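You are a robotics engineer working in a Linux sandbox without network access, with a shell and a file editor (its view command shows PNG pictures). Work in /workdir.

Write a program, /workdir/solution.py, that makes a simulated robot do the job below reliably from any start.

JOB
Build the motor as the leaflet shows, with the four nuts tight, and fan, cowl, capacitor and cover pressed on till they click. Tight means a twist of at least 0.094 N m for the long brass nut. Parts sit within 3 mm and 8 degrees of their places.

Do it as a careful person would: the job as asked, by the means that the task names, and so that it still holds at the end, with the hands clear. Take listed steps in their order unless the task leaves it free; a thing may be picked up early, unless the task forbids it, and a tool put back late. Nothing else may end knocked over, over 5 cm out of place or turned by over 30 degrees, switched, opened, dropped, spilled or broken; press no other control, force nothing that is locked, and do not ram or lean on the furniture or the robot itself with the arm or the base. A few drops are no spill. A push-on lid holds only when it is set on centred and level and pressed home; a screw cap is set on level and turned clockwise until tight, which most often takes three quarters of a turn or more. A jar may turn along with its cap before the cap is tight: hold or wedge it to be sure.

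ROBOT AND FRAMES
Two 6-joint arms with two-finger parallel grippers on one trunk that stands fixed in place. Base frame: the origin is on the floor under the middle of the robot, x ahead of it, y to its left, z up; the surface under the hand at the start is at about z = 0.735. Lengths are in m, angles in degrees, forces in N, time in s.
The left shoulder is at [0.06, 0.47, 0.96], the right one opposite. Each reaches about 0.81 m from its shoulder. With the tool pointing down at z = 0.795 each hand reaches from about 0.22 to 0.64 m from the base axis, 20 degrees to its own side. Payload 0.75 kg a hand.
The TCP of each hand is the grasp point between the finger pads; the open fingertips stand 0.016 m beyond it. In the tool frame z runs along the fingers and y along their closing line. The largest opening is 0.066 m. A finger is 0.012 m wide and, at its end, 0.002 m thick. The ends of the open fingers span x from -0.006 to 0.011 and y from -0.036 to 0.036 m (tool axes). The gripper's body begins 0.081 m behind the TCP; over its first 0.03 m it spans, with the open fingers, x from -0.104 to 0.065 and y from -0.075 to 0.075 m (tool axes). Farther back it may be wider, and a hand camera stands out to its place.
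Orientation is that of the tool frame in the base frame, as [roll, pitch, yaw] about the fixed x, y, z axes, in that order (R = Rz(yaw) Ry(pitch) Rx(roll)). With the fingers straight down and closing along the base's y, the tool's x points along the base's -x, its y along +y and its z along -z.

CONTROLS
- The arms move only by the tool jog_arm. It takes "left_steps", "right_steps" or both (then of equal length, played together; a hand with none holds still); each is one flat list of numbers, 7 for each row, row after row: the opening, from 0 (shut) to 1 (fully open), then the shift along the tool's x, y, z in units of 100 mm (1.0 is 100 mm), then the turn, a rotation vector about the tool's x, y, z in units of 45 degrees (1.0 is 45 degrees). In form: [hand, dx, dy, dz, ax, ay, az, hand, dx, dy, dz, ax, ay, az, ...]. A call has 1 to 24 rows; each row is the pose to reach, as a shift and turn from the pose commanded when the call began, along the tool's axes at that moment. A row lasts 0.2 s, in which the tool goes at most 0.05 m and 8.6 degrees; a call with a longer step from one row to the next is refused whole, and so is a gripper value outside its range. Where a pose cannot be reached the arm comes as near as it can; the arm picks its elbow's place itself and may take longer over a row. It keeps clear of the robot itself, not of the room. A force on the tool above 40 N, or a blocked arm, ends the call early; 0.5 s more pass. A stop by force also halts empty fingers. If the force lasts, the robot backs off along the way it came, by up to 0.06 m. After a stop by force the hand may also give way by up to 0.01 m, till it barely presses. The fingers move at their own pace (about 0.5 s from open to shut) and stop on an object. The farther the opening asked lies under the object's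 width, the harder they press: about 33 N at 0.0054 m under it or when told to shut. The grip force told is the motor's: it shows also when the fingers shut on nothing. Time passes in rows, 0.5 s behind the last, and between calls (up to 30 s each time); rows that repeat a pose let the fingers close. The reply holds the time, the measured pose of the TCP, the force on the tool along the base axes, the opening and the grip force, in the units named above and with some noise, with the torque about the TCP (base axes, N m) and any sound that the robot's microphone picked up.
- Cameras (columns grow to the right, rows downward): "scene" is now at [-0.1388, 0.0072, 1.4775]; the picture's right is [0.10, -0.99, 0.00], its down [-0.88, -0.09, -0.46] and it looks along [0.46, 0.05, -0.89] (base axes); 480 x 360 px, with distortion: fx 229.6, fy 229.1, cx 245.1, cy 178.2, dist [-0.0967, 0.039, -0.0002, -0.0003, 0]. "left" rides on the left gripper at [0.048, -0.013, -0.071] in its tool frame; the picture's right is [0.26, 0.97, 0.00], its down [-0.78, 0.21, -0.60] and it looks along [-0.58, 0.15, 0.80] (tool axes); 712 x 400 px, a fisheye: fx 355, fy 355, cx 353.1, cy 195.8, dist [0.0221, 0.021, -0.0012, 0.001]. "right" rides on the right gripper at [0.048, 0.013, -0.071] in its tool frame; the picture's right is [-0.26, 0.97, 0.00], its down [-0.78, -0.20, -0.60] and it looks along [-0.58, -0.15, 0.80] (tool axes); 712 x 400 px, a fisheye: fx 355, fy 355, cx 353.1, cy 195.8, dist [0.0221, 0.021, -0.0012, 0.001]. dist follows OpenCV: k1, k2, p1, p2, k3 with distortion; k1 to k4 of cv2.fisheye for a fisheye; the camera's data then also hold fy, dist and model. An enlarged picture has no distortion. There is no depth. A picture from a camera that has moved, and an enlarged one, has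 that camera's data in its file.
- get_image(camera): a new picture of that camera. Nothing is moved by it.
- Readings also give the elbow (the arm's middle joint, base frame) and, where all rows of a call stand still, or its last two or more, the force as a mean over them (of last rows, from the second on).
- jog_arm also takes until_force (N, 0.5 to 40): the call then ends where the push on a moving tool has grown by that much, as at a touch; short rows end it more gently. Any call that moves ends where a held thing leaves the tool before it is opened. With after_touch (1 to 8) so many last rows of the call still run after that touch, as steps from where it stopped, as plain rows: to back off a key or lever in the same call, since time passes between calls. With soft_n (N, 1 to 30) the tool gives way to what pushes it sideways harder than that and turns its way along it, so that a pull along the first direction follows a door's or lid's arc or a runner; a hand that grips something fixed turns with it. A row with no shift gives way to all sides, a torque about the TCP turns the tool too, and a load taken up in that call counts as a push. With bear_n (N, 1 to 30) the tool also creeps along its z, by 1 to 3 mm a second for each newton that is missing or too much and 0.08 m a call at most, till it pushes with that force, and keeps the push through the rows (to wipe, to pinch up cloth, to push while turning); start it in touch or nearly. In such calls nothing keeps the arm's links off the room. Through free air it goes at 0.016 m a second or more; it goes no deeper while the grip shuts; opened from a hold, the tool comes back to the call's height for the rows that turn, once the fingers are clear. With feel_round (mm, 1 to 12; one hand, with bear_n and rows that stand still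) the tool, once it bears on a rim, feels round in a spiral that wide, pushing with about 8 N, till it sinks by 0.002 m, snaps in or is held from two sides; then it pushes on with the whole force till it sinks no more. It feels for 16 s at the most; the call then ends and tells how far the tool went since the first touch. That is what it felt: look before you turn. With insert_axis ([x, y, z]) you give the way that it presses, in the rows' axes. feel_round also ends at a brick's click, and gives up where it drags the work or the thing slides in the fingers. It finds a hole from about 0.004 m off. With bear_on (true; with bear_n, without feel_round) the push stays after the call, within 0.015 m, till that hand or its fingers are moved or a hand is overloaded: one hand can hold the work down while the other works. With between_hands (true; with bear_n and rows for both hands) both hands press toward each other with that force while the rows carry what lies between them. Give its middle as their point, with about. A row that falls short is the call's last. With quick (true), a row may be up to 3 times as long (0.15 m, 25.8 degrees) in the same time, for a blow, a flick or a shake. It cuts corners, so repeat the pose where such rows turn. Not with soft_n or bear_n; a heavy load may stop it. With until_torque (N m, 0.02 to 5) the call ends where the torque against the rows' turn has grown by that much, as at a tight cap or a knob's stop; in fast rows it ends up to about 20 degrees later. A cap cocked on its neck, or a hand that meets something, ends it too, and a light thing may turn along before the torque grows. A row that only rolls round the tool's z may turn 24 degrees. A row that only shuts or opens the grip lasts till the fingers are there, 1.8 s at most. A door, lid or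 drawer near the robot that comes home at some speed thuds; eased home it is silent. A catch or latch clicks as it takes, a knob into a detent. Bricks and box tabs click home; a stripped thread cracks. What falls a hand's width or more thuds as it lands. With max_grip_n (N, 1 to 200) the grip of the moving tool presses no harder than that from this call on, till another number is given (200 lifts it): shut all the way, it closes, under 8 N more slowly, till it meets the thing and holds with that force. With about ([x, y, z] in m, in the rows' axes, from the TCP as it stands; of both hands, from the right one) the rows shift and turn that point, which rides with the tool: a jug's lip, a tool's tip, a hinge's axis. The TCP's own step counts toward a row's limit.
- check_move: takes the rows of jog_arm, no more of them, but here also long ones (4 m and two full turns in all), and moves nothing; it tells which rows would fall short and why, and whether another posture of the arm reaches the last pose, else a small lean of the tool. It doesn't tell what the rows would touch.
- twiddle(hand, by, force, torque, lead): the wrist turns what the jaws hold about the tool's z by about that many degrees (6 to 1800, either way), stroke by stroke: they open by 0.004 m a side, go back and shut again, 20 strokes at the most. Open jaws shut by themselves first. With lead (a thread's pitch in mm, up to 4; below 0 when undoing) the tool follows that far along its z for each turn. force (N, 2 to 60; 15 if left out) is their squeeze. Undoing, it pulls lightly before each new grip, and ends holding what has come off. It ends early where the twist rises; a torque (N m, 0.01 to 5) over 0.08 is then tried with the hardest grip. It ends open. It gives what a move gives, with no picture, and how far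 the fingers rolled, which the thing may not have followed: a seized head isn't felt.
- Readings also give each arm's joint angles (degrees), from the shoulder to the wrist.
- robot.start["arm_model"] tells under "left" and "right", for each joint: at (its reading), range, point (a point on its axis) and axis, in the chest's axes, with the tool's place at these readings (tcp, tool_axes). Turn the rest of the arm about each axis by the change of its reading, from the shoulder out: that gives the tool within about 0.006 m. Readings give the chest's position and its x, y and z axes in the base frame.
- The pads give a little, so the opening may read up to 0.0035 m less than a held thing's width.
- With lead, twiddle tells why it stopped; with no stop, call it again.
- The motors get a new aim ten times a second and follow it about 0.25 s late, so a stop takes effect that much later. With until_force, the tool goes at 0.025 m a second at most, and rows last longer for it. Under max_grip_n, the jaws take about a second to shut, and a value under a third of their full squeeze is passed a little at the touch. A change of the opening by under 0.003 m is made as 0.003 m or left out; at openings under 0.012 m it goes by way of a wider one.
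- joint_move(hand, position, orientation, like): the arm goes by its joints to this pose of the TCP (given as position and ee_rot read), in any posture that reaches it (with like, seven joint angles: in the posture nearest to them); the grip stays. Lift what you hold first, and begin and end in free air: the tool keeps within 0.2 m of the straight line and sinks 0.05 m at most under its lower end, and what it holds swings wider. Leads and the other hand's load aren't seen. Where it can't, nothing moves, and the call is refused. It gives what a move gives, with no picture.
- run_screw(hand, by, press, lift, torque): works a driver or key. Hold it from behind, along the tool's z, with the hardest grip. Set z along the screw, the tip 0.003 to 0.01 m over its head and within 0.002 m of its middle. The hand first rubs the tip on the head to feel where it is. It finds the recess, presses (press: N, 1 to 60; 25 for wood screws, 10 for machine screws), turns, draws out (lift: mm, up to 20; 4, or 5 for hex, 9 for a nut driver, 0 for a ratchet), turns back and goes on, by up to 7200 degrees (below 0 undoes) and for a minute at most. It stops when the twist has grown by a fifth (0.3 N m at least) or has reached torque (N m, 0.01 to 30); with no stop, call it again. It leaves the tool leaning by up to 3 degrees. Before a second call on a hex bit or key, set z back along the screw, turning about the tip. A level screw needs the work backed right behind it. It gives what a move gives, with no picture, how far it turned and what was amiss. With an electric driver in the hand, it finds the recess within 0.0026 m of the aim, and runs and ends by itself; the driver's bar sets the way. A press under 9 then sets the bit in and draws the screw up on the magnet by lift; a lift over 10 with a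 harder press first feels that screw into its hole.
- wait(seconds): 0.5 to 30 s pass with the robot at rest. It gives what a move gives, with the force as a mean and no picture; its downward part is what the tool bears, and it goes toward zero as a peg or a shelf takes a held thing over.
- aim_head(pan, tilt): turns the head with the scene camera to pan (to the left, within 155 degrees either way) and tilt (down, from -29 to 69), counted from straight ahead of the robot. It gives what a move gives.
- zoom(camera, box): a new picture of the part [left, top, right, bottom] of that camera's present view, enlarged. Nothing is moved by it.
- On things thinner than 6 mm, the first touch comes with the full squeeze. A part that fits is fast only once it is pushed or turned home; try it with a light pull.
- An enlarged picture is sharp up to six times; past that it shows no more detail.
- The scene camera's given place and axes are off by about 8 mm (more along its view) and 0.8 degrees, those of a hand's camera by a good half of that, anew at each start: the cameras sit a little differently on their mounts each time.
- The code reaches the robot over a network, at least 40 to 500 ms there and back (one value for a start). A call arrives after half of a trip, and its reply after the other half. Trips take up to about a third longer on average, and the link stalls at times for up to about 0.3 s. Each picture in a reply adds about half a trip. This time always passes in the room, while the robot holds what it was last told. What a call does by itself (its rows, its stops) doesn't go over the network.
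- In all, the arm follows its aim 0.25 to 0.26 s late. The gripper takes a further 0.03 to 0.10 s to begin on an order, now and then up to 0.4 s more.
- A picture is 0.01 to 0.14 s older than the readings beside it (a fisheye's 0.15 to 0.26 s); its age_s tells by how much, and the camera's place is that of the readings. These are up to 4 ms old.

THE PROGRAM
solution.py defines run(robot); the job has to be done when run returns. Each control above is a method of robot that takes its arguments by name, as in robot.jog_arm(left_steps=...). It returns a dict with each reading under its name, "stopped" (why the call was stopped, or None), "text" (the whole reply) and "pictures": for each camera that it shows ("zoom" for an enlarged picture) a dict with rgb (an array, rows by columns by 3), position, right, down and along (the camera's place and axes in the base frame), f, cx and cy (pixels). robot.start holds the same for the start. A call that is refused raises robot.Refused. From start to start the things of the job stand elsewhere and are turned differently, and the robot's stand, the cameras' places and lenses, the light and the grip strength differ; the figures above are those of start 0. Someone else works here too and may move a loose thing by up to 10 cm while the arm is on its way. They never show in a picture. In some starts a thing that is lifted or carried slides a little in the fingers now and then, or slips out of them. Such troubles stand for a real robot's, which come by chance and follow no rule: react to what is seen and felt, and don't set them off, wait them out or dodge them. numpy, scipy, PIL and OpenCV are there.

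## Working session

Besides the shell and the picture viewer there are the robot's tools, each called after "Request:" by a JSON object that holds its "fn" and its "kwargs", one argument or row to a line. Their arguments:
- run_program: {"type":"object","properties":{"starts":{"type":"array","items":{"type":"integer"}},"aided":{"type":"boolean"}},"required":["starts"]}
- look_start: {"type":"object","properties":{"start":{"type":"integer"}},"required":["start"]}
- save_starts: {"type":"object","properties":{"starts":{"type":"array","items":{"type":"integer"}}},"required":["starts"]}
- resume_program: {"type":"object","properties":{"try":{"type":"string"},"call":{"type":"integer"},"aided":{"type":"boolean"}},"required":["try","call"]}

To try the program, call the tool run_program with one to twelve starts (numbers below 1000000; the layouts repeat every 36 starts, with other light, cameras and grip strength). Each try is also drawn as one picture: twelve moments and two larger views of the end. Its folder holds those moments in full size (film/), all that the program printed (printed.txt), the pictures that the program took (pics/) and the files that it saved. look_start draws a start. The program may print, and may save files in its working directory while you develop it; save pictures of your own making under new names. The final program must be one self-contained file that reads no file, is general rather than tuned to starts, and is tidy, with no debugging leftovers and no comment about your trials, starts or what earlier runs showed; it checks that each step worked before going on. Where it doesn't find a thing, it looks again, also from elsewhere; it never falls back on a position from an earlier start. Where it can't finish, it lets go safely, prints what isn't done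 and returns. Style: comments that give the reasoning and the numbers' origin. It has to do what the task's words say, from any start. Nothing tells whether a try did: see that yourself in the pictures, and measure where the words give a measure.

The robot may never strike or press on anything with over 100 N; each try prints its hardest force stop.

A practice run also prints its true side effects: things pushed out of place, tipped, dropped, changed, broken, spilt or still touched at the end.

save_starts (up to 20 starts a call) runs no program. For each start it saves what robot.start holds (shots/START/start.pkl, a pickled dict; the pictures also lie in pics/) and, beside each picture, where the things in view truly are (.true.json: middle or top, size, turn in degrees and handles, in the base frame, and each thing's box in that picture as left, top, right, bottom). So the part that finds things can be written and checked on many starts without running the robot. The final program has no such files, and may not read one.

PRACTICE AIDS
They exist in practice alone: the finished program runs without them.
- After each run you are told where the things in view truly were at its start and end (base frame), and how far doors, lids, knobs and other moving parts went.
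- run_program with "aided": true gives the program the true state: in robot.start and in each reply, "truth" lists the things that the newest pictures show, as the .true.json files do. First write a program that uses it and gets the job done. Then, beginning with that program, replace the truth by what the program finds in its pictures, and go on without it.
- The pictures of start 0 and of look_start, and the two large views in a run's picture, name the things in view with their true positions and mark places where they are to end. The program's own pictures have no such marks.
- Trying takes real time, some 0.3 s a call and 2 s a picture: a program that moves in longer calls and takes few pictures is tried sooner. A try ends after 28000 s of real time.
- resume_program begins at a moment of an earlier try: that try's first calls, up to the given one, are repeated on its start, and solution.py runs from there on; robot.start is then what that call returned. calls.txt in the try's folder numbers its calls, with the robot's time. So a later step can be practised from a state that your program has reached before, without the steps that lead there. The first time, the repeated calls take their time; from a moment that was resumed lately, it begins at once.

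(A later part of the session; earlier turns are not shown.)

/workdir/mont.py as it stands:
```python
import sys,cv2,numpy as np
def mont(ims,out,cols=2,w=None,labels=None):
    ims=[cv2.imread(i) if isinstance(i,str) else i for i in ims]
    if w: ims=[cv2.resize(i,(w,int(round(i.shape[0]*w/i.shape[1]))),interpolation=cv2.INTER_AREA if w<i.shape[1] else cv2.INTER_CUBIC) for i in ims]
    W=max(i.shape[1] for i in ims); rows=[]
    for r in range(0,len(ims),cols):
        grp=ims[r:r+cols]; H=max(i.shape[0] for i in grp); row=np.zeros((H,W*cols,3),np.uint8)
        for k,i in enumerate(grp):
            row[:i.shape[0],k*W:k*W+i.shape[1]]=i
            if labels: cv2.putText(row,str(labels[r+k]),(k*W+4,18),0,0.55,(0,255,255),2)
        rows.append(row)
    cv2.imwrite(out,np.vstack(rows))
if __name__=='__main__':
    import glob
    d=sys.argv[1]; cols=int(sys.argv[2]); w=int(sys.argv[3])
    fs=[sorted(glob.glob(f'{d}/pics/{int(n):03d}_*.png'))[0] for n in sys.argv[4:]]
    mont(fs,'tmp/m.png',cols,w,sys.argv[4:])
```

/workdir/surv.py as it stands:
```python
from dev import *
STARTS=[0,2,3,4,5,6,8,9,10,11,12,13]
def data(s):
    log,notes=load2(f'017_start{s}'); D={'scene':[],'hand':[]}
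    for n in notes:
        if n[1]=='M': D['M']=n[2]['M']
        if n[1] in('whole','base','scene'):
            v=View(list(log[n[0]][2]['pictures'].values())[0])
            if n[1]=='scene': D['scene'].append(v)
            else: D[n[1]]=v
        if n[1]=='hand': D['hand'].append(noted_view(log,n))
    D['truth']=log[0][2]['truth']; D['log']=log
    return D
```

```bash
cd /workdir; cat src/m6_find.py src/m7_setup.py
```

```text
# ---------------------------------------------------------------- finding loose parts

def spread(across, up, tilt, turn):
    return np.array([across * MM, across * MM, up * MM, tilt * DEG, tilt * DEG, turn * DEG])


def turns(kind, step):
    """Turns about its axis that cover all looks of a part, `step` metres apart at its rim."""
    period = 2 * np.pi / kind.fold if kind.fold else 0
    return np.linspace(0, period, 1 + int(period * kind.radius / step), endpoint=False)


def set_down(kind, R, at, level):
    """The pose in which a part, turned by R, has its middle over `at` and its lowest point at `level`."""
    middle = R @ kind.middle
    return pose([at[0] - middle[0], at[1] - middle[1], level - (kind.hull @ R[2]).min() * (R[2, 2] < 0.999)], R)


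def on_side(kind, heading):
    """Lying with its top toward `heading`; a hexagon lies on a flat."""
    return rot_z(heading) @ rot_y(np.pi / 2) @ rot_z(np.pi / 2)


def resting_poses(kind, view, pixel, reach, lying):
    """The ways in which a part seen within `reach` metres of a pixel may rest there."""
    attitudes = ([on_side(kind, a * DEG) for a in range(0, 180 if kind is NUT else 360, 10)] if lying
                 else [rot_z(a) for a in turns(kind, 4 * MM)])
    poses = []
    for level, margin in ((0, reach), (TABLE, -reach)):
        at = view.on_level(pixel, level + (kind.radius if lying else kind.height / 2))[0]
        if floor_under(at, margin) == level:
            poses += [set_down(kind, R, at, level) for R in attitudes]
    # A wide part that stands over the tray's edge tips outward till its rim meets the table.
    at = view.on_level(pixel, TABLE / 3 + kind.height / 2)[0]
    beyond = np.r_[at[:2] - np.array(TRAY[1]) * MM, np.array(TRAY[0]) * MM - at[:2]]
    if not lying and kind.radius > 20 * MM and -reach < beyond.max() < kind.size + reach:
        hinge = rot_z(beyond.argmax() * np.pi / 2) @ [0, 1, 0]
        for tilt, R in itertools.product(np.array([14, 22, 30]) * DEG, attitudes):
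            R = rot(hinge * tilt) @ R
            poses.append(set_down(kind, R, at, TABLE))
    return poses


def leans(T):
    return 5 * DEG < tilt_of(T) < 60 * DEG


def rests(kind, T):
    """Could a part stay at T: not in the tray, and not hanging beside it?"""
    hull = apply(T, kind.hull)
    if (hull[:, 2] - floor_under(hull, -3 * MM)).min() < (-6 if leans(T) else -3) * MM:
        return False
    return hull[:, 2].min() < TABLE + 4 * MM or floor_under(apply(T, kind.middle), 4 * MM) == 0


def slid_to_table(view, kind, T):
    sight = T[:3, 3] - view.camera[:3, 3]
    return shifted(T, sight * (TABLE + 1 * MM - apply(T, kind.hull)[:, 2].min()) / sight[2])


def refine(view, kind, T, reaches):
    """Fit a resting part to one view: only a leaning one may change its tilt and height."""
    if leans(T):
        doubt = spread(4, 3, 6, 8)
    else:
        doubt = spread(4, 0.3, 0.4, 8)
    if not kind.fold and tilt_of(T) < 60 * DEG:
        doubt[5] = 1e-4
    return fit([(view, kind.shape)], T, doubt, reaches)


def likeness(view, kind, wood):
    """0 to 1 for each pixel: has it the colour of this kind of part?"""
    light = 2 * np.log(view.smooth(1.5)) - wood
    red, blue, tolerance, _ = kind.colour
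    like = np.exp(-((light[..., 0] - light[..., 1] - red) ** 2 + (light[..., 2] - light[..., 1] - blue) ** 2) / (2 * tolerance ** 2))
    return like * (light[..., 1] < -0.5) if kind.colour is BLACK else like


def pixel_grid(view, step=4):
    height, width = view.rgb.shape[:2]
    return np.stack(np.meshgrid(np.arange(step // 2, width, step), np.arange(step // 2, height, step)), -1)


def judge(view, kind, T, wood):
    """0 to 1: how well a view bears out the edges and the colour of a part at T."""
    P, uv, normal = view.outline(kind.shape, T)
    eye = apply(inverse(T), view.camera[:3, 3])
    if not rests(kind, T) or len(P) < 0.3 * (~kind.shape.hides(kind.shape.outline(eye)[0], eye, 0.1 * MM)).sum():
        return 0.0
    scale = view.pixels_per_metre(P.mean(0))
    pixels = np.random.default_rng(0).uniform(uv.min(0) - 8 * MM * scale, uv.max(0) + 8 * MM * scale, (800, 2))
    pixels = pixels[view.contains(pixels) & ~view.blocked(view.on_level(pixels, P[:, 2].mean()))]
    behind, like = apply(inverse(T), view.on_level(pixels, 2 * TABLE)), sample(likeness(view, kind, wood), pixels)
    inside, around = kind.shape.hides(behind, eye, 0.3 * MM), ~kind.shape.hides(behind, eye, -2.5 * MM)
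    # The colour has to end where the part ends: the leaflet, too, is grey and full of edges.
    contrast = like[inside].sum() / max(inside.sum(), 1) - 2 * np.percentile(np.r_[like[around], 0], 70)
    judge.last = view.edge_fit(uv, normal, 1.0).mean(), contrast  # DEV
    return view.edge_fit(uv, normal, 1.0).mean() * np.clip(contrast / kind.colour[3], 0, 1)


def search(bench, views, enough=0.38):
    """Look for the parts whose places are unknown in views of one camera; those that are found join the bench."""
    own = [list(view.blockers) for view in views]
    floors, free, wood = [], [], []
    for view in views:
        view.blockers += bench.solids() + bench.fixed[1:]
        grid = pixel_grid(view)
        floor = view.on_level(grid.reshape(-1, 2), 0)
        floors.append(floor)
        free.append(~view.blocked(floor, -2.5 * MM) & (floor_under(floor, 0.14) == 0) & (floor[:, 0] > TABLE_FRONT))
        view.blockers.append((TRAY_SHAPE, np.eye(4)))
        wood.append(view.tone[tuple(grid.reshape(-1, 2)[free[-1] & (floor_under(floor) == 0)].T[::-1])])
    wood = 2 * np.log(np.median(np.vstack(wood), axis=0))

    def seeds(kind):
        """The best-seen patches of the kind's colour, as views and pixels."""
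        found = []
        for view, floor, clear in zip(views, floors, free):
            grid = pixel_grid(view)
            if clear.any():
                radius = min(kind.size, 1.3 * kind.radius) * view.pixels_per_metre(np.median(floor[clear], axis=0)) / 4
                like = likeness(view, kind, wood)[grid[..., 1], grid[..., 0]] * clear.reshape(grid.shape[:2])
                mass = cv2.GaussianBlur(like.astype(np.float32), (0, 0), 0.6 * radius, borderType=cv2.BORDER_CONSTANT)
                mass -= cv2.GaussianBlur(like.astype(np.float32), (0, 0), 2 * radius)
                for row, column in np.argwhere((mass == cv2.dilate(mass, np.ones((5, 5)))) & (mass > kind.colour[3] / 5)):
                    aside = np.abs(grid[row, column] / view.rgb.shape[1::-1] - 0.5).max()
                    found.append((mass[row, column] * (1 - aside), view, grid[row, column]))
        kept = []
        for _, view, pixel in sorted(found, key=lambda seed: -seed[0]):
            at = view.on_level(pixel, kind.height / 2)[0]
            if all(np.linalg.norm(at - other) > max(kind.size, 15 * MM) for *_, other in kept):
                kept.append((view, pixel, at))
        return [seed[:2] for seed in kept[:bench.missing(kind) + 5]]

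    def examine(kind, view, pixel, lying):
        reach = max(9 * MM, 0.6 * kind.size)
        slid = [seek(view, kind.shape, [T], reach, np.clip(kind.size / 15, 0.7 * MM, 2 * MM))
                for T in resting_poses(kind, view, pixel, reach, lying)]
        slid = [T for T, _ in sorted(slid, key=lambda found: -found[1]) if leans(T) or rests(kind, T)]
        fitted = [refine(view, kind, T, np.array([2.5, 2, 1.5, 1, 1]) * MM)[0] for T in slid[:6]]
        fitted = [slid_to_table(view, kind, T) if leans(T) else T for T in fitted]
        return max([(judge(view, kind, T, wood), T) for T in fitted], key=lambda found: found[0], default=(0, None))

    # Big parts come before small ones, as what has been found explains its patch of colour.
    for kind in KIT:
        finds = []
        for view, pixel in seeds(kind) if bench.missing(kind) else ():
            found = examine(kind, view, pixel, False)
            if kind.lies and found[0] < 0.55:
                score, T = examine(kind, view, pixel, True)
                found = (score - 0.05, T) if score - 0.05 > found[0] else found
            finds.append(found)
            if VERBOSE and found[1] is not None: judge(view, kind, found[1], wood); print("    try", kind.name, "%.2f" % found[0], np.array(getattr(judge, "last", 0)), found[1][:3, 3] / MM, "%.0f" % (tilt_of(found[1]) / DEG))  # DEV
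        for score, T in sorted(finds, key=lambda found: -found[0]):
            if score > enough and bench.missing(kind) and bench.room(apply(T, kind.middle)[None], floor=False) > 0:
                bench.parts.append(Part(kind, T))
                bench.parts[-1].score = score  # DEV
                for k, view in enumerate(views):
                    view.blockers.append((kind.shape, T))
                    free[k] &= ~kind.shape.hides(apply(inverse(T), floors[k]), apply(inverse(T), view.camera[:3, 3]), -2.5 * MM)
    for view, blockers in zip(views, own):
        view.blockers = blockers
VERBOSE = False  # DEV
# ---------------------------------------------------------------- setting up

def fix_on_base(arm, view, shape=BASE, doubt=0.0):
    """Improve the arm's geometry from a view of the motor base, which may lie `doubt` metres beside where it should."""
    T = np.eye(4)
    if doubt:
        sight = unit(-view.camera[:3, 3])
        guesses = [pose(sight * depth * doubt, rot(sight * roll * doubt))
                   for depth in (-0.3, 0, 0.3) for roll in np.linspace(-4, 4, 3 + 2 * int(doubt / (10 * MM)))]
        T, _ = seek(view, shape, guesses, doubt, 2 * MM, level=False)
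    reaches = np.array([6, 5, 4, 3, 2, 1.5, 1, 0.7, 0.5] if doubt else [2, 1.5, 1, 0.7, 0.5]) * MM
    T, agree = fit([(view, shape)], T, np.repeat([30 * MM, 5 * DEG], 3), reaches)
    if agree > 0.68:
        arm.geometry.add_fix(view.q, inverse(T) @ view.tool)
    return T, agree


def calibrate(arm):
    """Look at the motor base from postures that differ in every joint."""
    toward = azimuth(arm, np.zeros(3))
    doubts = [35 * MM, 20 * MM, 15 * MM, 10 * MM]
    for turn, lean, sight in ((0, 15, 38), (0, 38, 52), (-45, 25, 42), (45, 25, 42), (20, 0, 45), (-20, 8, 22),
                              (30, 40, 52), (-30, 40, 52), (0, 0, 30)):
        fixes = len(arm.geometry.fixes)
        if fixes == 6:
            return
        R = tool_axes(toward + turn * DEG, lean * DEG)
        # The fingertips stay 45 mm above the rods; the camera sees the flange at `sight` degrees from straight down.
        tip = (ROD_TOP + 45) * MM * UP
        eye = tip + R @ (arm.eye[:3, 3] - FINGERTIP)
        back = rot_z(toward + turn * DEG) @ [-(eye[2] - FLANGE_TOP * MM) * np.tan(sight * DEG), 0, 0]
        T = pose(tip - R @ FINGERTIP + back - eye * [1, 1, 0], R)
        options = [arm.geometry.joints(shifted(T, rot_z(toward) @ [-nearer * MM, 0, 0])) for nearer in range(0, 90, 10)]
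        options = [q for q in options if within_limits(q)]
        if options:
            arm.swing(options[0], hold=2)
            view = arm.look(np.array([0, 0, 50 * MM]), 0.25)
            X, agree = fix_on_base(arm, view, doubt=doubts[min(fixes, 3)])
            print("cal", arm.side, turn, lean, round(agree, 2), d6(difference(X, np.eye(4))))  # DEV
    if len(arm.geometry.fixes) < 4:
        raise Trouble(f"the {arm.side} hand's camera does not make out the motor base")
```

```bash
cd /workdir; cat src/m8_handle.py; cat tmp/goals.py; cat tmp/f0.py
```

```text
# ---------------------------------------------------------------- handling parts

FINE = np.array([2, 1.5, 1, 0.7, 0.5, 0.4]) * MM  # how far edges are sought, round by round


class Fitter:
    """Both arms at the bench."""

    def __init__(self, link, arms, bench):
        self.link, self.arms, self.bench = link, arms, bench

    def other(self, arm):
        return self.arms[1] if arm is self.arms[0] else self.arms[0]

    def move(self, arm, q):
        points, but = hand_points(arm.width), []
        if arm.load:
            points, but = np.vstack([points, apply(arm.held, arm.load.kind.hull)]), [arm.load]
        vias = route(self.bench, arm, q, points, but)
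        for via in vias:
            arm.swing(via, hold=2 * (via is vias[-1]))

    def park(self, arm):
        if np.abs(arm.q - rest_joints(arm.side)).max() > 5 * DEG:
            self.move(arm, rest_joints(arm.side))
        if not arm.load and arm.opening < 1:
            arm.set_jaws(arm.JAWS)

    def view(self, arm, part, margin=12 * MM):
        """An enlarged picture of a part, with all that may hide it."""
        view = arm.look(part.middle, 2 * (np.hypot(part.kind.radius, part.kind.height / 2) + margin))
        other = self.other(arm)
        view.blockers += self.bench.solids([part]) + [(finger_solids(other.width), other.tool)]
        self.link.robot.note("view", camera=view.camera, tool=view.tool, width=arm.width, kind=part.kind.name, T=part.pose)  # DEV
        return view

    def align(self, view, part):
        """Correct a view's camera by what it shows of the motor."""
        blockers = view.blockers
        motor = [BASE] + [p.kind.shape for p in self.bench.parts if p.fitted]
        view.blockers = [b for b in blockers if not any(b[0] is shape for shape in motor)] + [(part.kind.shape, part.pose)]
        X, agree = fit([(view, self.bench.motor())], np.eye(4), spread(0.6, 0.6, 0.12, 0.12), FINE[1:])
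        view.blockers = blockers
        print("    align %.2f" % agree, (apply(X, part.middle) - part.middle) / MM)  # DEV
        if agree > 0.5:
            view.camera = inverse(X) @ view.camera

    def measure(self, part, views, doubt, guesses=None):
        """Refine a part's pose on views; returns the share of its edges that are seen where they should be."""
        before, doubt = part.pose, np.r_[doubt[:5], doubt[5] if part.kind.fold else 1e-4]
        items = [(view, part.kind.shape) for view in views]
        part.pose, agree = max((fit(items, T, doubt, FINE) for T in guesses or [before]), key=lambda found: found[1])
        print("   measure %.2f" % agree, d6(difference(part.pose, before)), "at", part.pose[:3, 3] / MM, "tilt %.1f" % (tilt_of(part.pose) / DEG))  # DEV
        self.link.robot.note("measure", cameras=[v.camera for v in views], kind=part.kind.name, T=part.pose, agree=agree)  # DEV
        return agree

    def locate(self, arm, part):
        view = self.view(arm, part, 25 * MM)
        turns = np.linspace(-0.5, 0.5, 12, endpoint=False) * 2 * np.pi / part.kind.fold if part.kind.fold else [0]
        part.pose, score = seek(view, part.kind.shape, [part.pose @ pose(R=rot_z(a)) for a in turns], 12 * MM, 0.6 * MM)
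        return self.measure(part, [view], spread(3, 0.3, 0.3, 10))

    def take(self, part, plan):
        arm, grasp = plan.arm, plan.grasp
        self.park(self.other(arm))
        arm.set_jaws(arm.JAWS)
        self.move(arm, arm.geometry.joints(backed(part.pose @ grasp.tool, LOOK_FROM)))
        if self.locate(arm, part) < 0.45:
            raise Trouble(f"the {part.kind.name} is not where it was")
        T = part.pose @ grasp.tool
        arm.set_jaws(grasp.wide)
        arm.close_in(T, grasp.pad, -T[:3, 2], 1.1 * MM, depth_counts=1)
        print("   at grasp", d6(difference(inverse(T) @ arm.tool, np.eye(4))))  # DEV
        arm.set_jaws(0, max_grip_n=part.kind.squeeze)
        print("   width %.1f force %.1f" % (arm.width / MM, arm.reading("finger_force")))  # DEV
        if abs(arm.width - grasp.width) > 4 * MM:
            raise Trouble(f"the fingers missed the {part.kind.name}")
        held = inverse(arm.tool) @ part.pose
        arm.load, arm.held = part, shifted(held, [0, -apply(held, [0, 0, part.kind.grip])[1], 0])
        arm.glide(shifted(arm.tool, (40 if part.kind is ROTOR else 20) * MM * UP), 6 * MM)

    def watch(self, arm, part):
        """Bring the free hand's camera to where it sees a part from another side; returns the arms that see it."""
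        other = self.other(arm)
        q = viewpoint(self.bench, other, part, [(finger_solids(arm.width), arm.tool)], arm_points(arm), (arm.tool @ arm.eye)[:3, 3])
        if q is not None:
            self.move(other, q)
        return [arm] if q is None else [arm, other]

    def views_at_motor(self, part, eyes):
        views = [self.view(eye, part, max(12 * MM, 32 * MM - part.kind.radius)) for eye in eyes]
        for view in views:
            self.align(view, part)
        return views

    def sight_load(self, arm, eyes):
        """Measure how the load sits in the fingers."""
        part = arm.load
        part.pose = arm.tool @ arm.held
        views = self.views_at_motor(part, eyes)
        slid = [seek(view, part.kind.shape, [part.pose], 7 * MM, 0.6 * MM, level=False)[0] for view in views]
        agree = self.measure(part, views, spread(1.5, 1.5, 2, 2), [part.pose] + slid)
        arm.held = inverse(arm.tool) @ part.pose
        return agree

    def bring(self, plan, goal):
        """Carry the load to above its place; returns the arms that have it in view."""
        arm, part = plan.arm, plan.arm.load
        self.move(arm, arm.geometry.joints(goal.pose(goal.clear, plan.yaw) @ inverse(arm.held)))
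        if goal.clear > goal.entry + 30 * MM:
            arm.glide(goal.pose(goal.entry + 28 * MM, plan.yaw) @ inverse(arm.held), 8 * MM)
        part.pose = arm.tool @ arm.held
        return self.watch(arm, part)

    def sink(self, arm, T, floor):
        """Go straight down from T, where a fine approach has ended, till the load's foot is at height `floor` or it
        is held up; returns how high above `floor` it ends."""
        foot = arm.held[:3, 3]
        top = now = apply(arm.tool, foot)[2]
        gone, free = 0.0, arm.borne
        while now - floor > 0.6 * MM:
            # The arm gives about 1 mm for 1.7 N, so 6 mm at a time cannot build up much force unnoticed.
            step = np.clip(now - floor + 0.5 * MM, 2 * MM, 6 * MM)
            arm.run_along(T, -UP, np.linspace(gone, gone + step, 4) / MM)
            gone, before, now = gone + step, now, apply(arm.tool, foot)[2]
            print("    sink", apply(arm.tool, foot) / MM, "short %.1f" % ((gone - top + now) / MM), arm.reading("contact_force"))  # DEV
            free = min(free, arm.borne)
            if before - now > 0.6 * step:
                top = now + gone
            elif gone - (top - now) > (3 if arm.borne > free + 4 else 6.5) * MM:
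                break
        return now - floor

    def insert(self, plan, goal, eyes):
        """Lower the load into its place, as far as it goes without force."""
        arm = plan.arm
        self.sight_load(arm, eyes)
        for attempt in range(5):
            T = goal.pose(goal.entry + 2.5 * MM, plan.yaw) @ inverse(arm.held)
            arm.close_in(T, arm.held[:3, 3])
            self.sight_load(arm, eyes)
            if np.linalg.norm(arm.load.pose[:2, 3] - goal.at) > (0.9 + 0.15 * attempt) * MM:
                continue
            left = self.sink(arm, T, goal.release)
            if left < 2 * MM or getattr(goal, "explore", False):
                return
            arm.glide(goal.pose(goal.entry + 28 * MM, plan.yaw) @ inverse(arm.held), 6 * MM)
            self.sight_load(arm, eyes)
        raise Trouble(f"the {goal.kind.name} does not go in")

    def press(self, arm, point, most):
        """Press down harder and harder, up to `most` newtons or a click; returns whether it clicked."""
        force = 6.0
        for _ in range(9):
            arm.bear(point, force)
            print("    press %.0f" % force, apply(arm.tool, point) / MM, arm.reading("contact_force"))  # DEV
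            if "click" in self.link.readings["text"] or arm.borne > most - 2:
                break
            force += np.clip(most - arm.borne, 2, 6)
        clicked = "click" in self.link.readings["text"]
        arm.bear(point, 0)
        return clicked

    def let_go(self, arm, grasp, rise):
        arm.load = None
        arm.set_jaws(grasp.loose)
        self.link.call("wait", seconds=0.5)
        arm.glide(shifted(arm.tool, rise * UP), 6 * MM, hold=1)

    def above_home(self, part, goal, eyes):
        """How far a part that has been let go stands above its place, in metres; None if it is not seen there."""
        yaw = yaw_of(part.pose)
        part.pose = goal.pose(goal.home, yaw)
        heights = np.arange(goal.home, max(goal.entry, goal.release) + 2 * MM, 2.5 * MM)[:8]
        agree = self.measure(part, self.views_at_motor(part, eyes), spread(0.6, 2, 3, 3), [goal.pose(z, yaw) for z in heights])
        return part.pose[2, 3] - goal.home + part.kind.radius * max(0, tilt_of(part.pose) - 2 * DEG) if agree > 0.45 else None

    def tamp(self, plan, goal, part, most):
        """Press on a part's top with the fingertips."""
        arm, grasp = plan.arm, plan.grasp
        corner = FINGERTIP + [6.5 * MM * min(1, grasp.lean / (8 * DEG)), 0, 0]
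        R = rot_z(plan.yaw) @ grasp.tool[:3, :3]
        T = pose([*goal.at, part.pose[2, 3] + part.kind.height + 3 * MM] - R @ corner, R)
        arm.set_jaws(goal.tamp * MM)
        arm.close_in(T, corner, within=0.9 * MM)
        arm.run_along(T, -UP, (0, 2, 4, 5))
        clicked = self.press(arm, corner, most)
        arm.glide(shifted(arm.tool, 22 * MM * UP), 6 * MM, hold=1)
        arm.set_jaws(grasp.loose)
        return clicked

    def stroke(self, plan, goal, z, fresh):
        """Turn the nut whose foot is at height z by one flat, after a new grip unless the grip is `fresh`."""
        arm, grasp = plan.arm, plan.grasp
        path = arm.postures([goal.pose(z, plan.yaw - turn) @ grasp.tool for turn in np.linspace(0, goal.sweep, 9)])
        aims, openings = [], []
        if not fresh:
            back = arm.aims_for(path[-2::-1], path[-1])
            aims = [arm.aim] + back + back[-1:] * 2
            openings = [(grasp.width + 8 * MM) / arm.JAWS] * (len(aims) - 1) + [0]
        forth = arm.aims_for(path[1:], path[0])
        stopped = arm.send(aims + forth, openings + [0] * len(forth))
        lag = difference(forward(arm.side, path[-1]), forward(arm.side, arm.q))
        print("    stroke t %.0f w %.1f f %.0f" % (self.link.readings["time_s"], arm.width / MM, arm.reading("finger_force")), d6(lag), "roll %.2f" % ((path[-1] - arm.q)[5] / DEG), arm.reading("contact_force"), arm.reading("ft_torque"), stopped or "")  # DEV
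def leaflet(site):
    rods = [corner[:2] for corner in rectangle(ROD, ROD, 0)]
    return [Goal(site, SPRING, (0, 0), 147, 53, 55, 41.9), Goal(site, BEARING, (0, 0), 147, 51.2, 48, 43.3, tamps=[15]),
            Goal(site, STATOR, (0, 0), 147, 46.75, 41.65, 41.65), Goal(site, ROTOR, (0, 0), 147, 59, 17.3, 17.3),
            Goal(site, BEARING, (0, 0), 172, 144, 103.3, 103.3), Goal(site, SHIELD, (0, 0), 165, 135, 103.6, 103.6, fold=4),
            *[Goal(site, WASHER, rod, 160, 131.9, 134, 119.5) for rod in rods],
            *[Goal(site, NUT, rods[k], 160, 131.9, 127.6, 121.65) for k in (0,2,1,3)],
            Goal(site, SLINGER, (0, 0), 172, 143.5, 127.4, 127.4), Goal(site, FAN, (0, 0), 172, 143.5, 138, 133.2),
            Goal(site, COWL, (0, 0), 172, 147, 121, 119.65), Goal(site, COVER, BOX, 64, 34, 33, 27.6, fold=2), Goal(site, CAPACITOR, CUP, 58, 27.85, 13, 7.8)]
import sys; sys.path.insert(0,'/workdir')
from surv import *
TRAYS=Shape().loop(rectangle(165,440,0,(-10,0)),60).line((-175,-440,-12),(-175,440,-12),40)
KIT=Shape().add(BASE,np.eye(4)).add(TRAYS,np.eye(4))
for k,p in NESTS:
    if k is not SPRING: KIT.add(k.shape,pose(np.array(p)*MM))
out={}
for s in STARTS:
    D=data(s); v=D['base']; t=time.time()
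    g=[pose([x,y,.747],rot_z(a*DEG)) for x in (.40,.54) for y in (-.12,0,.12) for a in (-4,0,4)]
    T,sc=seek(v,BASE,g,.1,2*MM)
    T,ag=fit([(v,BASE)],T,spread(10,3,.5,3),np.array([4,3,2,1.5,1])*MM)
    T0=T
    T,ag2=fit([(w,KIT) for w in D['scene']],T,spread(20,20,1.5,2),np.array([12,8,6,4,3,2,1.5,1,.8])*MM)
    eye=v.camera[:3,3]; lev=rot(np.cross(T[:3,2],UP)); M=eye+lev@(T[:3,3]-eye)
    print(s,'%.2f %.2f %.2f'%(sc,ag,ag2),(T0[:3,3]-D['M'])/MM,d6(difference(T,pose(D['M']))),(M-D['M'])/MM,'%.1fs'%(time.time()-t))
    out[s]=T
pickle.dump(out,open('tmp/sceneT.pkl','wb'))
ims=[paint(w,[(KIT,T),(Shape().ring(19,34.6,ROTOR_STAND),T)]) for w in D['scene']]
mont(ims,'tmp/m.png',4,480)
```

```bash
cd /workdir; cat exp9.py; cat exp10.py
```

```text
def main(robot):
    f=begin(robot); M=f.M; key=int(abs(robot.start['truth'][-1]['centre'][1])*1e4) if not STATE else 0
    if not hasattr(f,'order'):
        rod=key%4; f.extra=key%3==0
        f.order=([17,18] if abs(M[0]-.392)<.01 else [])+[0,1,2,3,4,5,6+rod,10+rod,14,15,16,17]
        if abs(M[0]-.392)<.01: f.order.pop()
        say('order',f.order,'extra',f.extra)
    def rescan():
        for a in f.arms: f.park(a)
        f.link.call('aim_head',pan=4,tilt=52); from_truth(f.bench,f.link.call('get_image',camera='scene')['truth'],f.M)
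    while f.order:
        f.step=f.order[0]; kind=STEPS[f.step].kind
        if not any(p.kind is kind and not p.fitted for p in f.bench.parts): rescan()
        if not any(p.kind is kind and not p.fitted for p in f.bench.parts): say('no',kind.name); f.order.pop(0); continue
        try: one(f,robot)
        except Trouble as t:
            say('TROUBLE',t)
            if 'not where' in str(t) and getattr(f,'lost',0)<3:
                f.lost=getattr(f,'lost',0)+1; rescan(); continue
            if f.step<6: raise
            for a in f.arms:
                if a.load: a.load=None; a.set_jaws(a.JAWS); f.link.call('wait',seconds=.5); a.glide(shifted(a.tool,40*MM*UP),6*MM)
        f.order.pop(0); checkpoint(robot,f'done{f.step+1}',f)
def main(robot):
    link=Link(robot); M=np.array(robot.start['truth'][0]['centre'])+[0.125,-0.16,-0.009]
    stand=pose(-M); A={s:Arm(link,s,stand) for s in SHOULDER}; robot.note('M',M=M)
    for s,arm in A.items():
        q=rest_joints(s); T=forward(s,q)
        link.call('joint_move',hand=s,position=[float(x) for x in T[:3,3]],orientation=[float(x) for x in Rotation.from_matrix(T[:3,:3]).as_euler('xyz',degrees=True)]); arm.aim=q
    link.call('aim_head',pan=0,tilt=52); link.call('wait',seconds=.5)
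    lens=View(link.picture('scene')); robot.note('whole')
    def zoom(at,half):
        mid=np.clip(lens.project(at)[0],half,[480-half,360-half]); link.picture('scene',[*(mid-half),*(mid+half)])
    zoom([.47,0,.76],62); robot.note('base')
    for x in (-.10,.11):
        for y in (-.36,-.12,.12,.36): zoom(M+[x,y,.01],40); robot.note('scene')
    for s,arm in A.items():
        arm.find_fingers(); calibrate(arm); arm.swing(rest_joints(s))
    b=Bench(stand); b.parts.append(Part(Kind('all',Shape().ring(5,5).prism(rectangle(200,500,0),0,130),600,130,0,[]),np.eye(4))); f=Fitter(link,list(A.values()),b)
    AREA=Kind('area',Shape().ring(30,0).ring(60,0).ring(90,0),140,0,0,[])
    for s,arm in A.items():
        sg=1 if s=='left' else -1
        for x,y in ((-100,330),(80,330),(80,110),(-100,110)):
            p=Part(AREA,pose(np.array([x,sg*y,0])*MM)); b0=Bench(stand); q=viewpoint(b0,arm,p)
            if q is None: print('none',s,x,y); continue
            if apply(arm.geometry.tool(q),FINGERTIP)[2]<.16: q=drawn_in(arm,shifted(arm.geometry.tool(q),(.16-apply(arm.geometry.tool(q),FINGERTIP)[2])*UP))
            arm.swing(q,hold=2); v=arm.look(p.middle,.34); robot.note('hand',camera=v.camera,tool=v.tool,width=arm.width)
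        arm.swing(rest_joints(s))
    link.picture('scene')
```

```bash
cd /workdir; cat tmp/f2.py; cat surv.py; cat plant3.py; ls runs | tail -30
```

```text
import sys; sys.path.insert(0,'/workdir')
from surv import *
import dev
KN={'wave spring':SPRING,'small ball bearing':BEARING,'small stator':STATOR,'small rotor':ROTOR,'top end shield':SHIELD,'tie rod washer':WASHER,'slinger ring':SLINGER,'long brass nut':NUT,'cooling fan':FAN,'fan cowl':COWL,'white capacitor':CAPACITOR}
ST=pickle.load(open('tmp/sceneT.pkl','rb'))
dev.VERBOSE='v' in sys.argv; ims=[]
for s in [int(a) for a in sys.argv[1:] if a.isdigit()] or STARTS:
    D=data(s); t=time.time()
    for v in D['scene']: v.camera=inverse(ST[s])@v.given
    b=Bench(pose(-D['M']))
    for k,p in NESTS: b.parts.append(Part(k,pose(np.array(p)*MM)))
    search(b,D['scene']); n=len(b.parts); t1=time.time()-t
    for v in D['hand']:
        if any(b.missing(k) for k in KIT): search(b,[v])
    print('start',s,'%.0fs %.0fs'%(t1,time.time()-t-t1),'missing',[k.name for k in KIT if b.missing(k)])
    o=[]
    for i,p in enumerate(b.parts[8:]):
        c=[np.array(x['centre'])-D['M']-p.middle for x in D['truth'] if KN.get(x['name']) is p.kind]
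        e=min(np.linalg.norm(x) for x in c)/MM if c else -1
        o.append('%s%s %.2f e%.0f'%('H:'*(i+8>=n),p.kind.name[:5],p.score,e)+(' t%.0f'%(tilt_of(p.pose)/DEG) if tilt_of(p.pose)>3*DEG else '')+(' z%.0f'%(p.pose[2,3]/MM) if p.pose[2,3]<-.002 else ''))
    print('   ',' | '.join(o))
    pickle.dump((D['M'],[(p.kind.name,p.pose) for p in b.parts]),open(f'tmp/lay{s}.pkl','wb'))
    ims+=[paint(w,[(p.kind.shape,p.pose) for p in b.parts[8:]]) for w in D['scene']]
mont(ims[:16],'tmp/m.png',4,480)
from dev import *
STARTS=[0,2,3,4,5,6,8,9,10,11,12,13]
def data(s):
    log,notes=load2(f'017_start{s}'); D={'scene':[],'hand':[]}
    for n in notes:
        if n[1]=='M': D['M']=n[2]['M']
        if n[1] in('whole','base','scene'):
            v=View(list(log[n[0]][2]['pictures'].values())[0])
            if n[1]=='scene': D['scene'].append(v)
            else: D[n[1]]=v
        if n[1]=='hand': D['hand'].append(noted_view(log,n))
    D['truth']=log[0][2]['truth']; D['log']=log
    return D
from dev import *
exec(open('tmp/goals.py').read())
class FakeArm(Arm):
    q=None
    def __init__(s,side,stand): s.side=side; s.geometry=Geometry(side,stand); s.q=rest_joints(side); s.load=None
KK={k.name:k for k in KIT}
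def tag(pl):
    T=pl.goal.pose(0,pl.R)@pl.grasp.tool
    return f" {pl.arm.side[0]}{pl.grasp.lean/DEG:.0f}/{np.degrees(np.arctan2(-T[0,1],T[1,1])):.0f}:{pl.cost:.0f}"+(f" drag{np.linalg.norm(pl.drag)/MM:.0f}" if pl.drag is not None and pl.drag.any() else '')+'^'*pl.from_above+(' ah%.0f'%(pl.grasp.style[2]/MM) if pl.grasp.style[2] and pl.part.kind is not FAN else '')
for n in map(int,sys.argv[1:]):
    seed,n=divmod(n,100); rng=np.random.default_rng(seed*100+n)
    M,L=pickle.load(open(f'tmp/lay{n}.pkl','rb')); b=Bench(pose(-M)); A=[FakeArm(s,pose(-M)) for s in SHOULDER]
    if seed:
        for a in A: a.geometry._set(np.r_[rng.normal(0,1.8*DEG,6),np.zeros(12)])
    b.parts=[Part(KK[k],T) for k,T in L]
    if n==3:
        for p in b.parts:
            if p.kind is ROTOR: p.pose=pose([-.026,.277,0])
    out=[]; t0=time.time()
    for g in leaflet(b.base):
        k=g.kind; t1=time.time(); s=k.name[:4]; show=False
        if not b.loose(k): continue
        for step in range(4):
            pl=plan_job(b,A,b.loose(k),g)
            if not pl: s+=' NONE'; pl.part=b.loose(k)[0]; show=True; break
            s+=tag(pl); show|=pl.cost>7
            if pl.goal is g: break
            show=True; s+=(' '+pl.part.kind.name[:4])*(pl.part.kind is not k)+(' LIE' if pl.goal.lying else ' STAND%.0f'%(tilt_of(pl.R)/DEG))+str((pl.goal.at/MM).astype(int)); pl.part.pose=pl.goal.rest(pl.R)
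        pl.part.pose=g.pose(g.home); pl.part.fitted=True; g.part=pl.part
        if k is NUT:
            t=plan_touch(b,A,g,60*DEG); s+=' turn'+(tag(t) if t else ' NONE'); show|=t.cost>6
        if time.time()-t1>6: s+=' (%.0fs)'%(time.time()-t1)
        if show: out.append(s)
    print(n,M[:2],'%.0fs'%(time.time()-t0),' | '.join(out),flush=True)
012_start7
012_start9
013_start4
013_start7
014_start0
014_start1
014_start14
014_start7
015_start0
015_start1
015_start14
016_start0
016_start1
016_start10
016_start14
016_start16
016_start19
016_start7
017_start0
017_start10
017_start11
017_start12
017_start13
017_start2
017_start3
017_start4
017_start5
017_start6
017_start8
017_start9
```

```bash
cd /workdir; cat setup0.py; cat exp8.py; cat pr.sh; cat dev.py; cat showv.py
```

```text
def setup(robot):
    link=Link(robot); M=np.array(robot.start['truth'][0]['centre'])+[0.125,-0.16,-0.009]
    stand=pose(-M); A={s:Arm(link,s,stand) for s in SHOULDER}
    for s,arm in A.items():
        q=rest_joints(s); T=forward(s,q)
        link.call('joint_move',hand=s,position=[float(x) for x in T[:3,3]],orientation=[float(x) for x in Rotation.from_matrix(T[:3,:3]).as_euler('xyz',degrees=True)]); arm.aim=q
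        print(s,'fingers',round(arm.find_fingers(),2),d6(difference(arm.eye,arm.given_eye)))
    for s,arm in A.items():
        calibrate(arm); arm.swing(rest_joints(s)); g=arm.geometry
        print(s,'rms',d6(np.sqrt(np.mean([difference(g.tool(a),b)**2 for a,b in g.fixes],0))))
    return link,A,M

def main(robot):
    link=Link(robot); A={s:Arm(link,s,np.eye(4)) for s in SHOULDER}
    for s,arm in A.items():
        q=rest_joints(s); T=forward(s,q)
        link.call('joint_move',hand=s,position=[float(x) for x in T[:3,3]],orientation=[float(x) for x in Rotation.from_matrix(T[:3,:3]).as_euler('xyz',degrees=True)]); arm.aim=q
    s='left'; arm=A[s]; point=FINGERTIP; now=lambda: apply(arm.tool,point); rng=np.random.default_rng(1)
    which=int(round(robot.start['truth'][0]['centre'][0]*20+.66))%3
    r,lean,turn,z=((.61,25,0,-.04),(.65,25,15,-.08),(.62,35,0,-.15))[which]
    T=pose(SHOULDER[s]+[r,0,z],tool_axes(turn*DEG,lean*DEG)); target=apply(T,point); q0=arm.geometry.joints(T); say('q',np.degrees(q0).round())
    up=lambda h,off: arm.geometry.joints(shifted(T,np.array([off[0]+h*.11,off[1]+h*.11,h])*MM))
    arm.swing(up(40,(0,0)))
    def go(hs,off,wig,tail=0):
        aims=arm.aims_for([up(h,off) for h in hs[1:]],up(hs[0],off)); aims+=aims[-1:]*tail; n=len(aims)
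        if wig>0: aims=[a+np.r_[0,0,0,0,0,wig*DEG*((n-1-i)%2)] for i,a in enumerate(aims)]
        if wig<0: aims=[a+np.r_[0,0,0,0,0,wig*DEG*(n-1-i)] for i,a in enumerate(aims)]
        arm.send(aims)
    for wig in (0,1.5,4,-1):
        out=[]; w=[]
        for k in range(7):
            off=rng.uniform(-1,1,2); h0=rng.uniform(24,28)
            arm.follow([up(h0,off)]*2); go((h0,21,17,13.5,10.5,8,5.5,3.5,1.5,0),off,wig); out.append(now()-target-np.r_[off,0]*MM); w.append(arm.aim-arm.q)
        out=np.array(out)/MM; say(wig,'mean',out.mean(0),'sd',out.std(0),'joint sd',np.degrees(np.std(w,0)))
#!/bin/bash
# pr.sh RUN_START : printed text without noise
f=$(ls -d /workdir/runs/$1 | tail -1); if [ -f $f/out.txt ]; then cat $f/out.txt; else cat $f/printed.txt; fi | grep -v "joints allow\|it has an f\|align\|^cal \|fingers 0\|fingers 1" | cut -c1-${2:-150}
import glob,pickle,json,sys,time
from mont import mont
for f in sorted(glob.glob('/workdir/src/m[0-9]_*.py')): exec(compile(open(f).read(),f,'exec'))
np.set_printoptions(precision=2,suppress=True,linewidth=200)
from scipy.optimize import least_squares
def load(d): return pickle.load(open(glob.glob(f'/workdir/runs/{d}/log.pkl')[0],'rb'))
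def jr(side,rep):
    m=1 if side=='right' else -1
    return np.radians(np.array(rep[side+'_joint angles'])[[0,1,3,4,5,6]]*[m,1,1,m,1,m])
def tr(side,rep): return pose(rep[side+'_position'],Rotation.from_euler('xyz',rep[side+'_ee_rot'],degrees=True).as_matrix())
def paint(view,items,s=1,gamma=1.0):
    im=cv2.resize(view.rgb[:,:,::-1],None,fx=s,fy=s,interpolation=cv2.INTER_CUBIC)
    if gamma!=1: im=(255*(im/255.)**gamma).astype(np.uint8)
    cols=[(0,255,0),(0,0,255),(255,255,0),(255,0,255),(0,255,255)]
    for k,(shape,T) in enumerate(items):
        for u,v in view.outline(shape,T)[1]: cv2.circle(im,(int(round(((u+.5)*s-.5)*16)),int(round(((v+.5)*s-.5)*16))),14,cols[k%5],-1,cv2.LINE_AA,4)
    return im
def d6(d): return f"{d[:3]*1000} {np.degrees(d[3:])}"
def bundle(items,make,D,reaches,spread,fixed=(),verbose=True):
    """items: list of dict(view,T,key,arg); poses shared by key; make(D,arg)->Shape. Joint fit of dims and poses."""
    keys=[k for k in D if k not in fixed]; D=dict(D); pk=sorted(set(i['key'] for i in items),key=str); T0={i['key']:i['T'] for i in items}; T=dict(T0)
    for reach in reaches:
        A=[];B=[];W=[];S=[]
        for it in items:
            v=it['view']; X=T[it['key']]; sh=make(D,it.get('arg')); eye=apply(inverse(X),v.camera[:3,3])
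            P0,tg=sh.outline(eye); P=apply(X,P0); uv=v.project(P); ok=~sh.hides(P0,eye,0.1*MM)&v.contains(uv)&~v.blocked(P)
            if ok.sum()<6: continue
            P=P[ok]; uv=uv[ok]; al=unit(v.project(P+1e-4*tg[ok]@X[:3,:3].T)-uv); n=np.c_[al[:,1],-al[:,0]]
            sc=v.pixels_per_metre(P.mean(0)); off,st=v.edges_near(uv,n,max(2,reach*sc))
            pull=np.column_stack([((v.project(P+d)-uv)*n).sum(1)/1e-4 for d in 1e-4*np.eye(3)])/sc
            J=np.zeros((len(P),len(keys)+6*len(pk))); j=len(keys)+6*pk.index(it['key']); J[:,j:j+6]=np.c_[pull,np.cross(P-X[:3,3],pull)]
            for j,k in enumerate(keys):
                J[:,j]=((apply(X,make({**D,k:D[k]+0.01},it.get('arg')).outline(eye)[0])[ok]-P)*pull).sum(1)/0.01/MM
            A.append(J);B.append(off/sc);W.append(np.clip((st-.1)/.4,0,1)*it.get('w',1));S.append(np.full(len(P),max(reach/3,.6/sc)))
        A,B,W,S=map(np.concatenate,(A,B,W,S)); x=np.zeros(A.shape[1])
        K=np.r_[np.full(len(keys),1/(3*MM)**2),np.tile(1/np.square(spread),len(pk))]; x0=np.r_[np.zeros(len(keys)),np.concatenate([difference(T[k],T0[k]) for k in pk])]
        for _ in range(5):
            w=W/(1+((B-A@x)/S)**2)**2/(0.4*MM)**2; H=A.T*w@A+np.diag(K); x=np.linalg.solve(H,A.T@(w*B)-K*x0)
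        for j,k in enumerate(keys): D[k]+=x[j]/MM
        for j,k in enumerate(pk): T[k]=nudged(T[k],x[len(keys)+6*j:][:6])
    sd=np.sqrt(np.diag(np.linalg.inv(H)))/MM
    if verbose: print('med res mm',np.median(np.abs(B-A@x)[W>.5])/MM,{k:f'{D[k]:.2f}~{sd[j]:.2f}' for j,k in enumerate(keys)})
    return D,T
class Pic(dict):
    def __missing__(s,k):
        if k=='rgb': return cv2.imread(s['file'])[:,:,::-1].copy()
        raise KeyError(k)
def load2(d):
    d=glob.glob(f'/workdir/runs/{d}')[-1]; log,notes=pickle.load(open(d+'/log.pkl','rb'))
    fs=[f for f in sorted(glob.glob(d+'/pics/*.png'),key=lambda f:int(f.split('/')[-1].split('_')[0]))]
    n=sum(len(r.get('pictures') or {}) for m,k,r in log[1:]); fs=fs[len(fs)-n:]; i=0
    for m,k,r in log[1:]:
        for c in (r.get('pictures') or {}): r['pictures'][c]=Pic(r['pictures'][c],file=fs[i]); i+=1
    return log,notes
def noted_view(log,note):
    i,tag,k=note; v=View(list(log[i][2]['pictures'].values())[0],k['camera']); v.tool=k.get('tool')
    if 'width' in k: v.blockers=[(finger_solids(k['width']),k['tool'])]
    return v
def state(run,name):
    import base64,zlib,io
    log,notes=load(run); k=[n for n in notes if n[1]=='checkpoint' and n[2]['name']==name][-1]
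    class U(pickle.Unpickler):
        def persistent_load(s,p): return None if p[0]=='robot' else globals()[p[1]] if p[0]=='g' else np.zeros(p[1],p[2]) if p[0]=='z' else pickle.loads(p[1])
    return U(io.BytesIO(zlib.decompress(base64.b64decode(k[2]['state'])))).load(),log,notes
"""python3 showv.py RUN cols width i0 i1 [step]: views noted between calls i0..i1 with the fitted model"""
from dev import *
KINDS={k.name:k for k in globals().values() if isinstance(k,Kind)}
log,notes=load2(sys.argv[1]); cols,w=int(sys.argv[2]),int(sys.argv[3]); ims=[];lab=[]; pend=[]; out={}
for n in notes:
    if n[1]=='view': pend.append(n); out[n[0]]=(n,n[2]['camera'],n[2]['T'],None)
    if n[1]=='measure':
        for v,c in zip(pend[-len(n[2]['cameras']):],n[2]['cameras']): out[v[0]]=(v,c,n[2]['T'],n[2]['agree'])
if len(sys.argv)==4: print([(i,v[0][2]['kind'][:4]) for i,v in out.items()]); sys.exit()
sel=[i for a in sys.argv[4:] for i in out if int(a.split('-')[0])<=i<=int(a.split('-')[-1])]
import os
for i in sel:
    n,c,T,ag=out[i]; v=noted_view(log,n); v.camera=c
    ims.append(paint(v,[] if os.environ.get('RAW') else [(KINDS[n[2]['kind']].shape,T),(fingers(n[2]['width']),n[2]['tool'])],gamma=.7)); lab.append(f"{i} {n[2]['kind'][:6]} {ag or 0:.2f}")
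mont(ims,'tmp/m.png',cols,w,lab)
```

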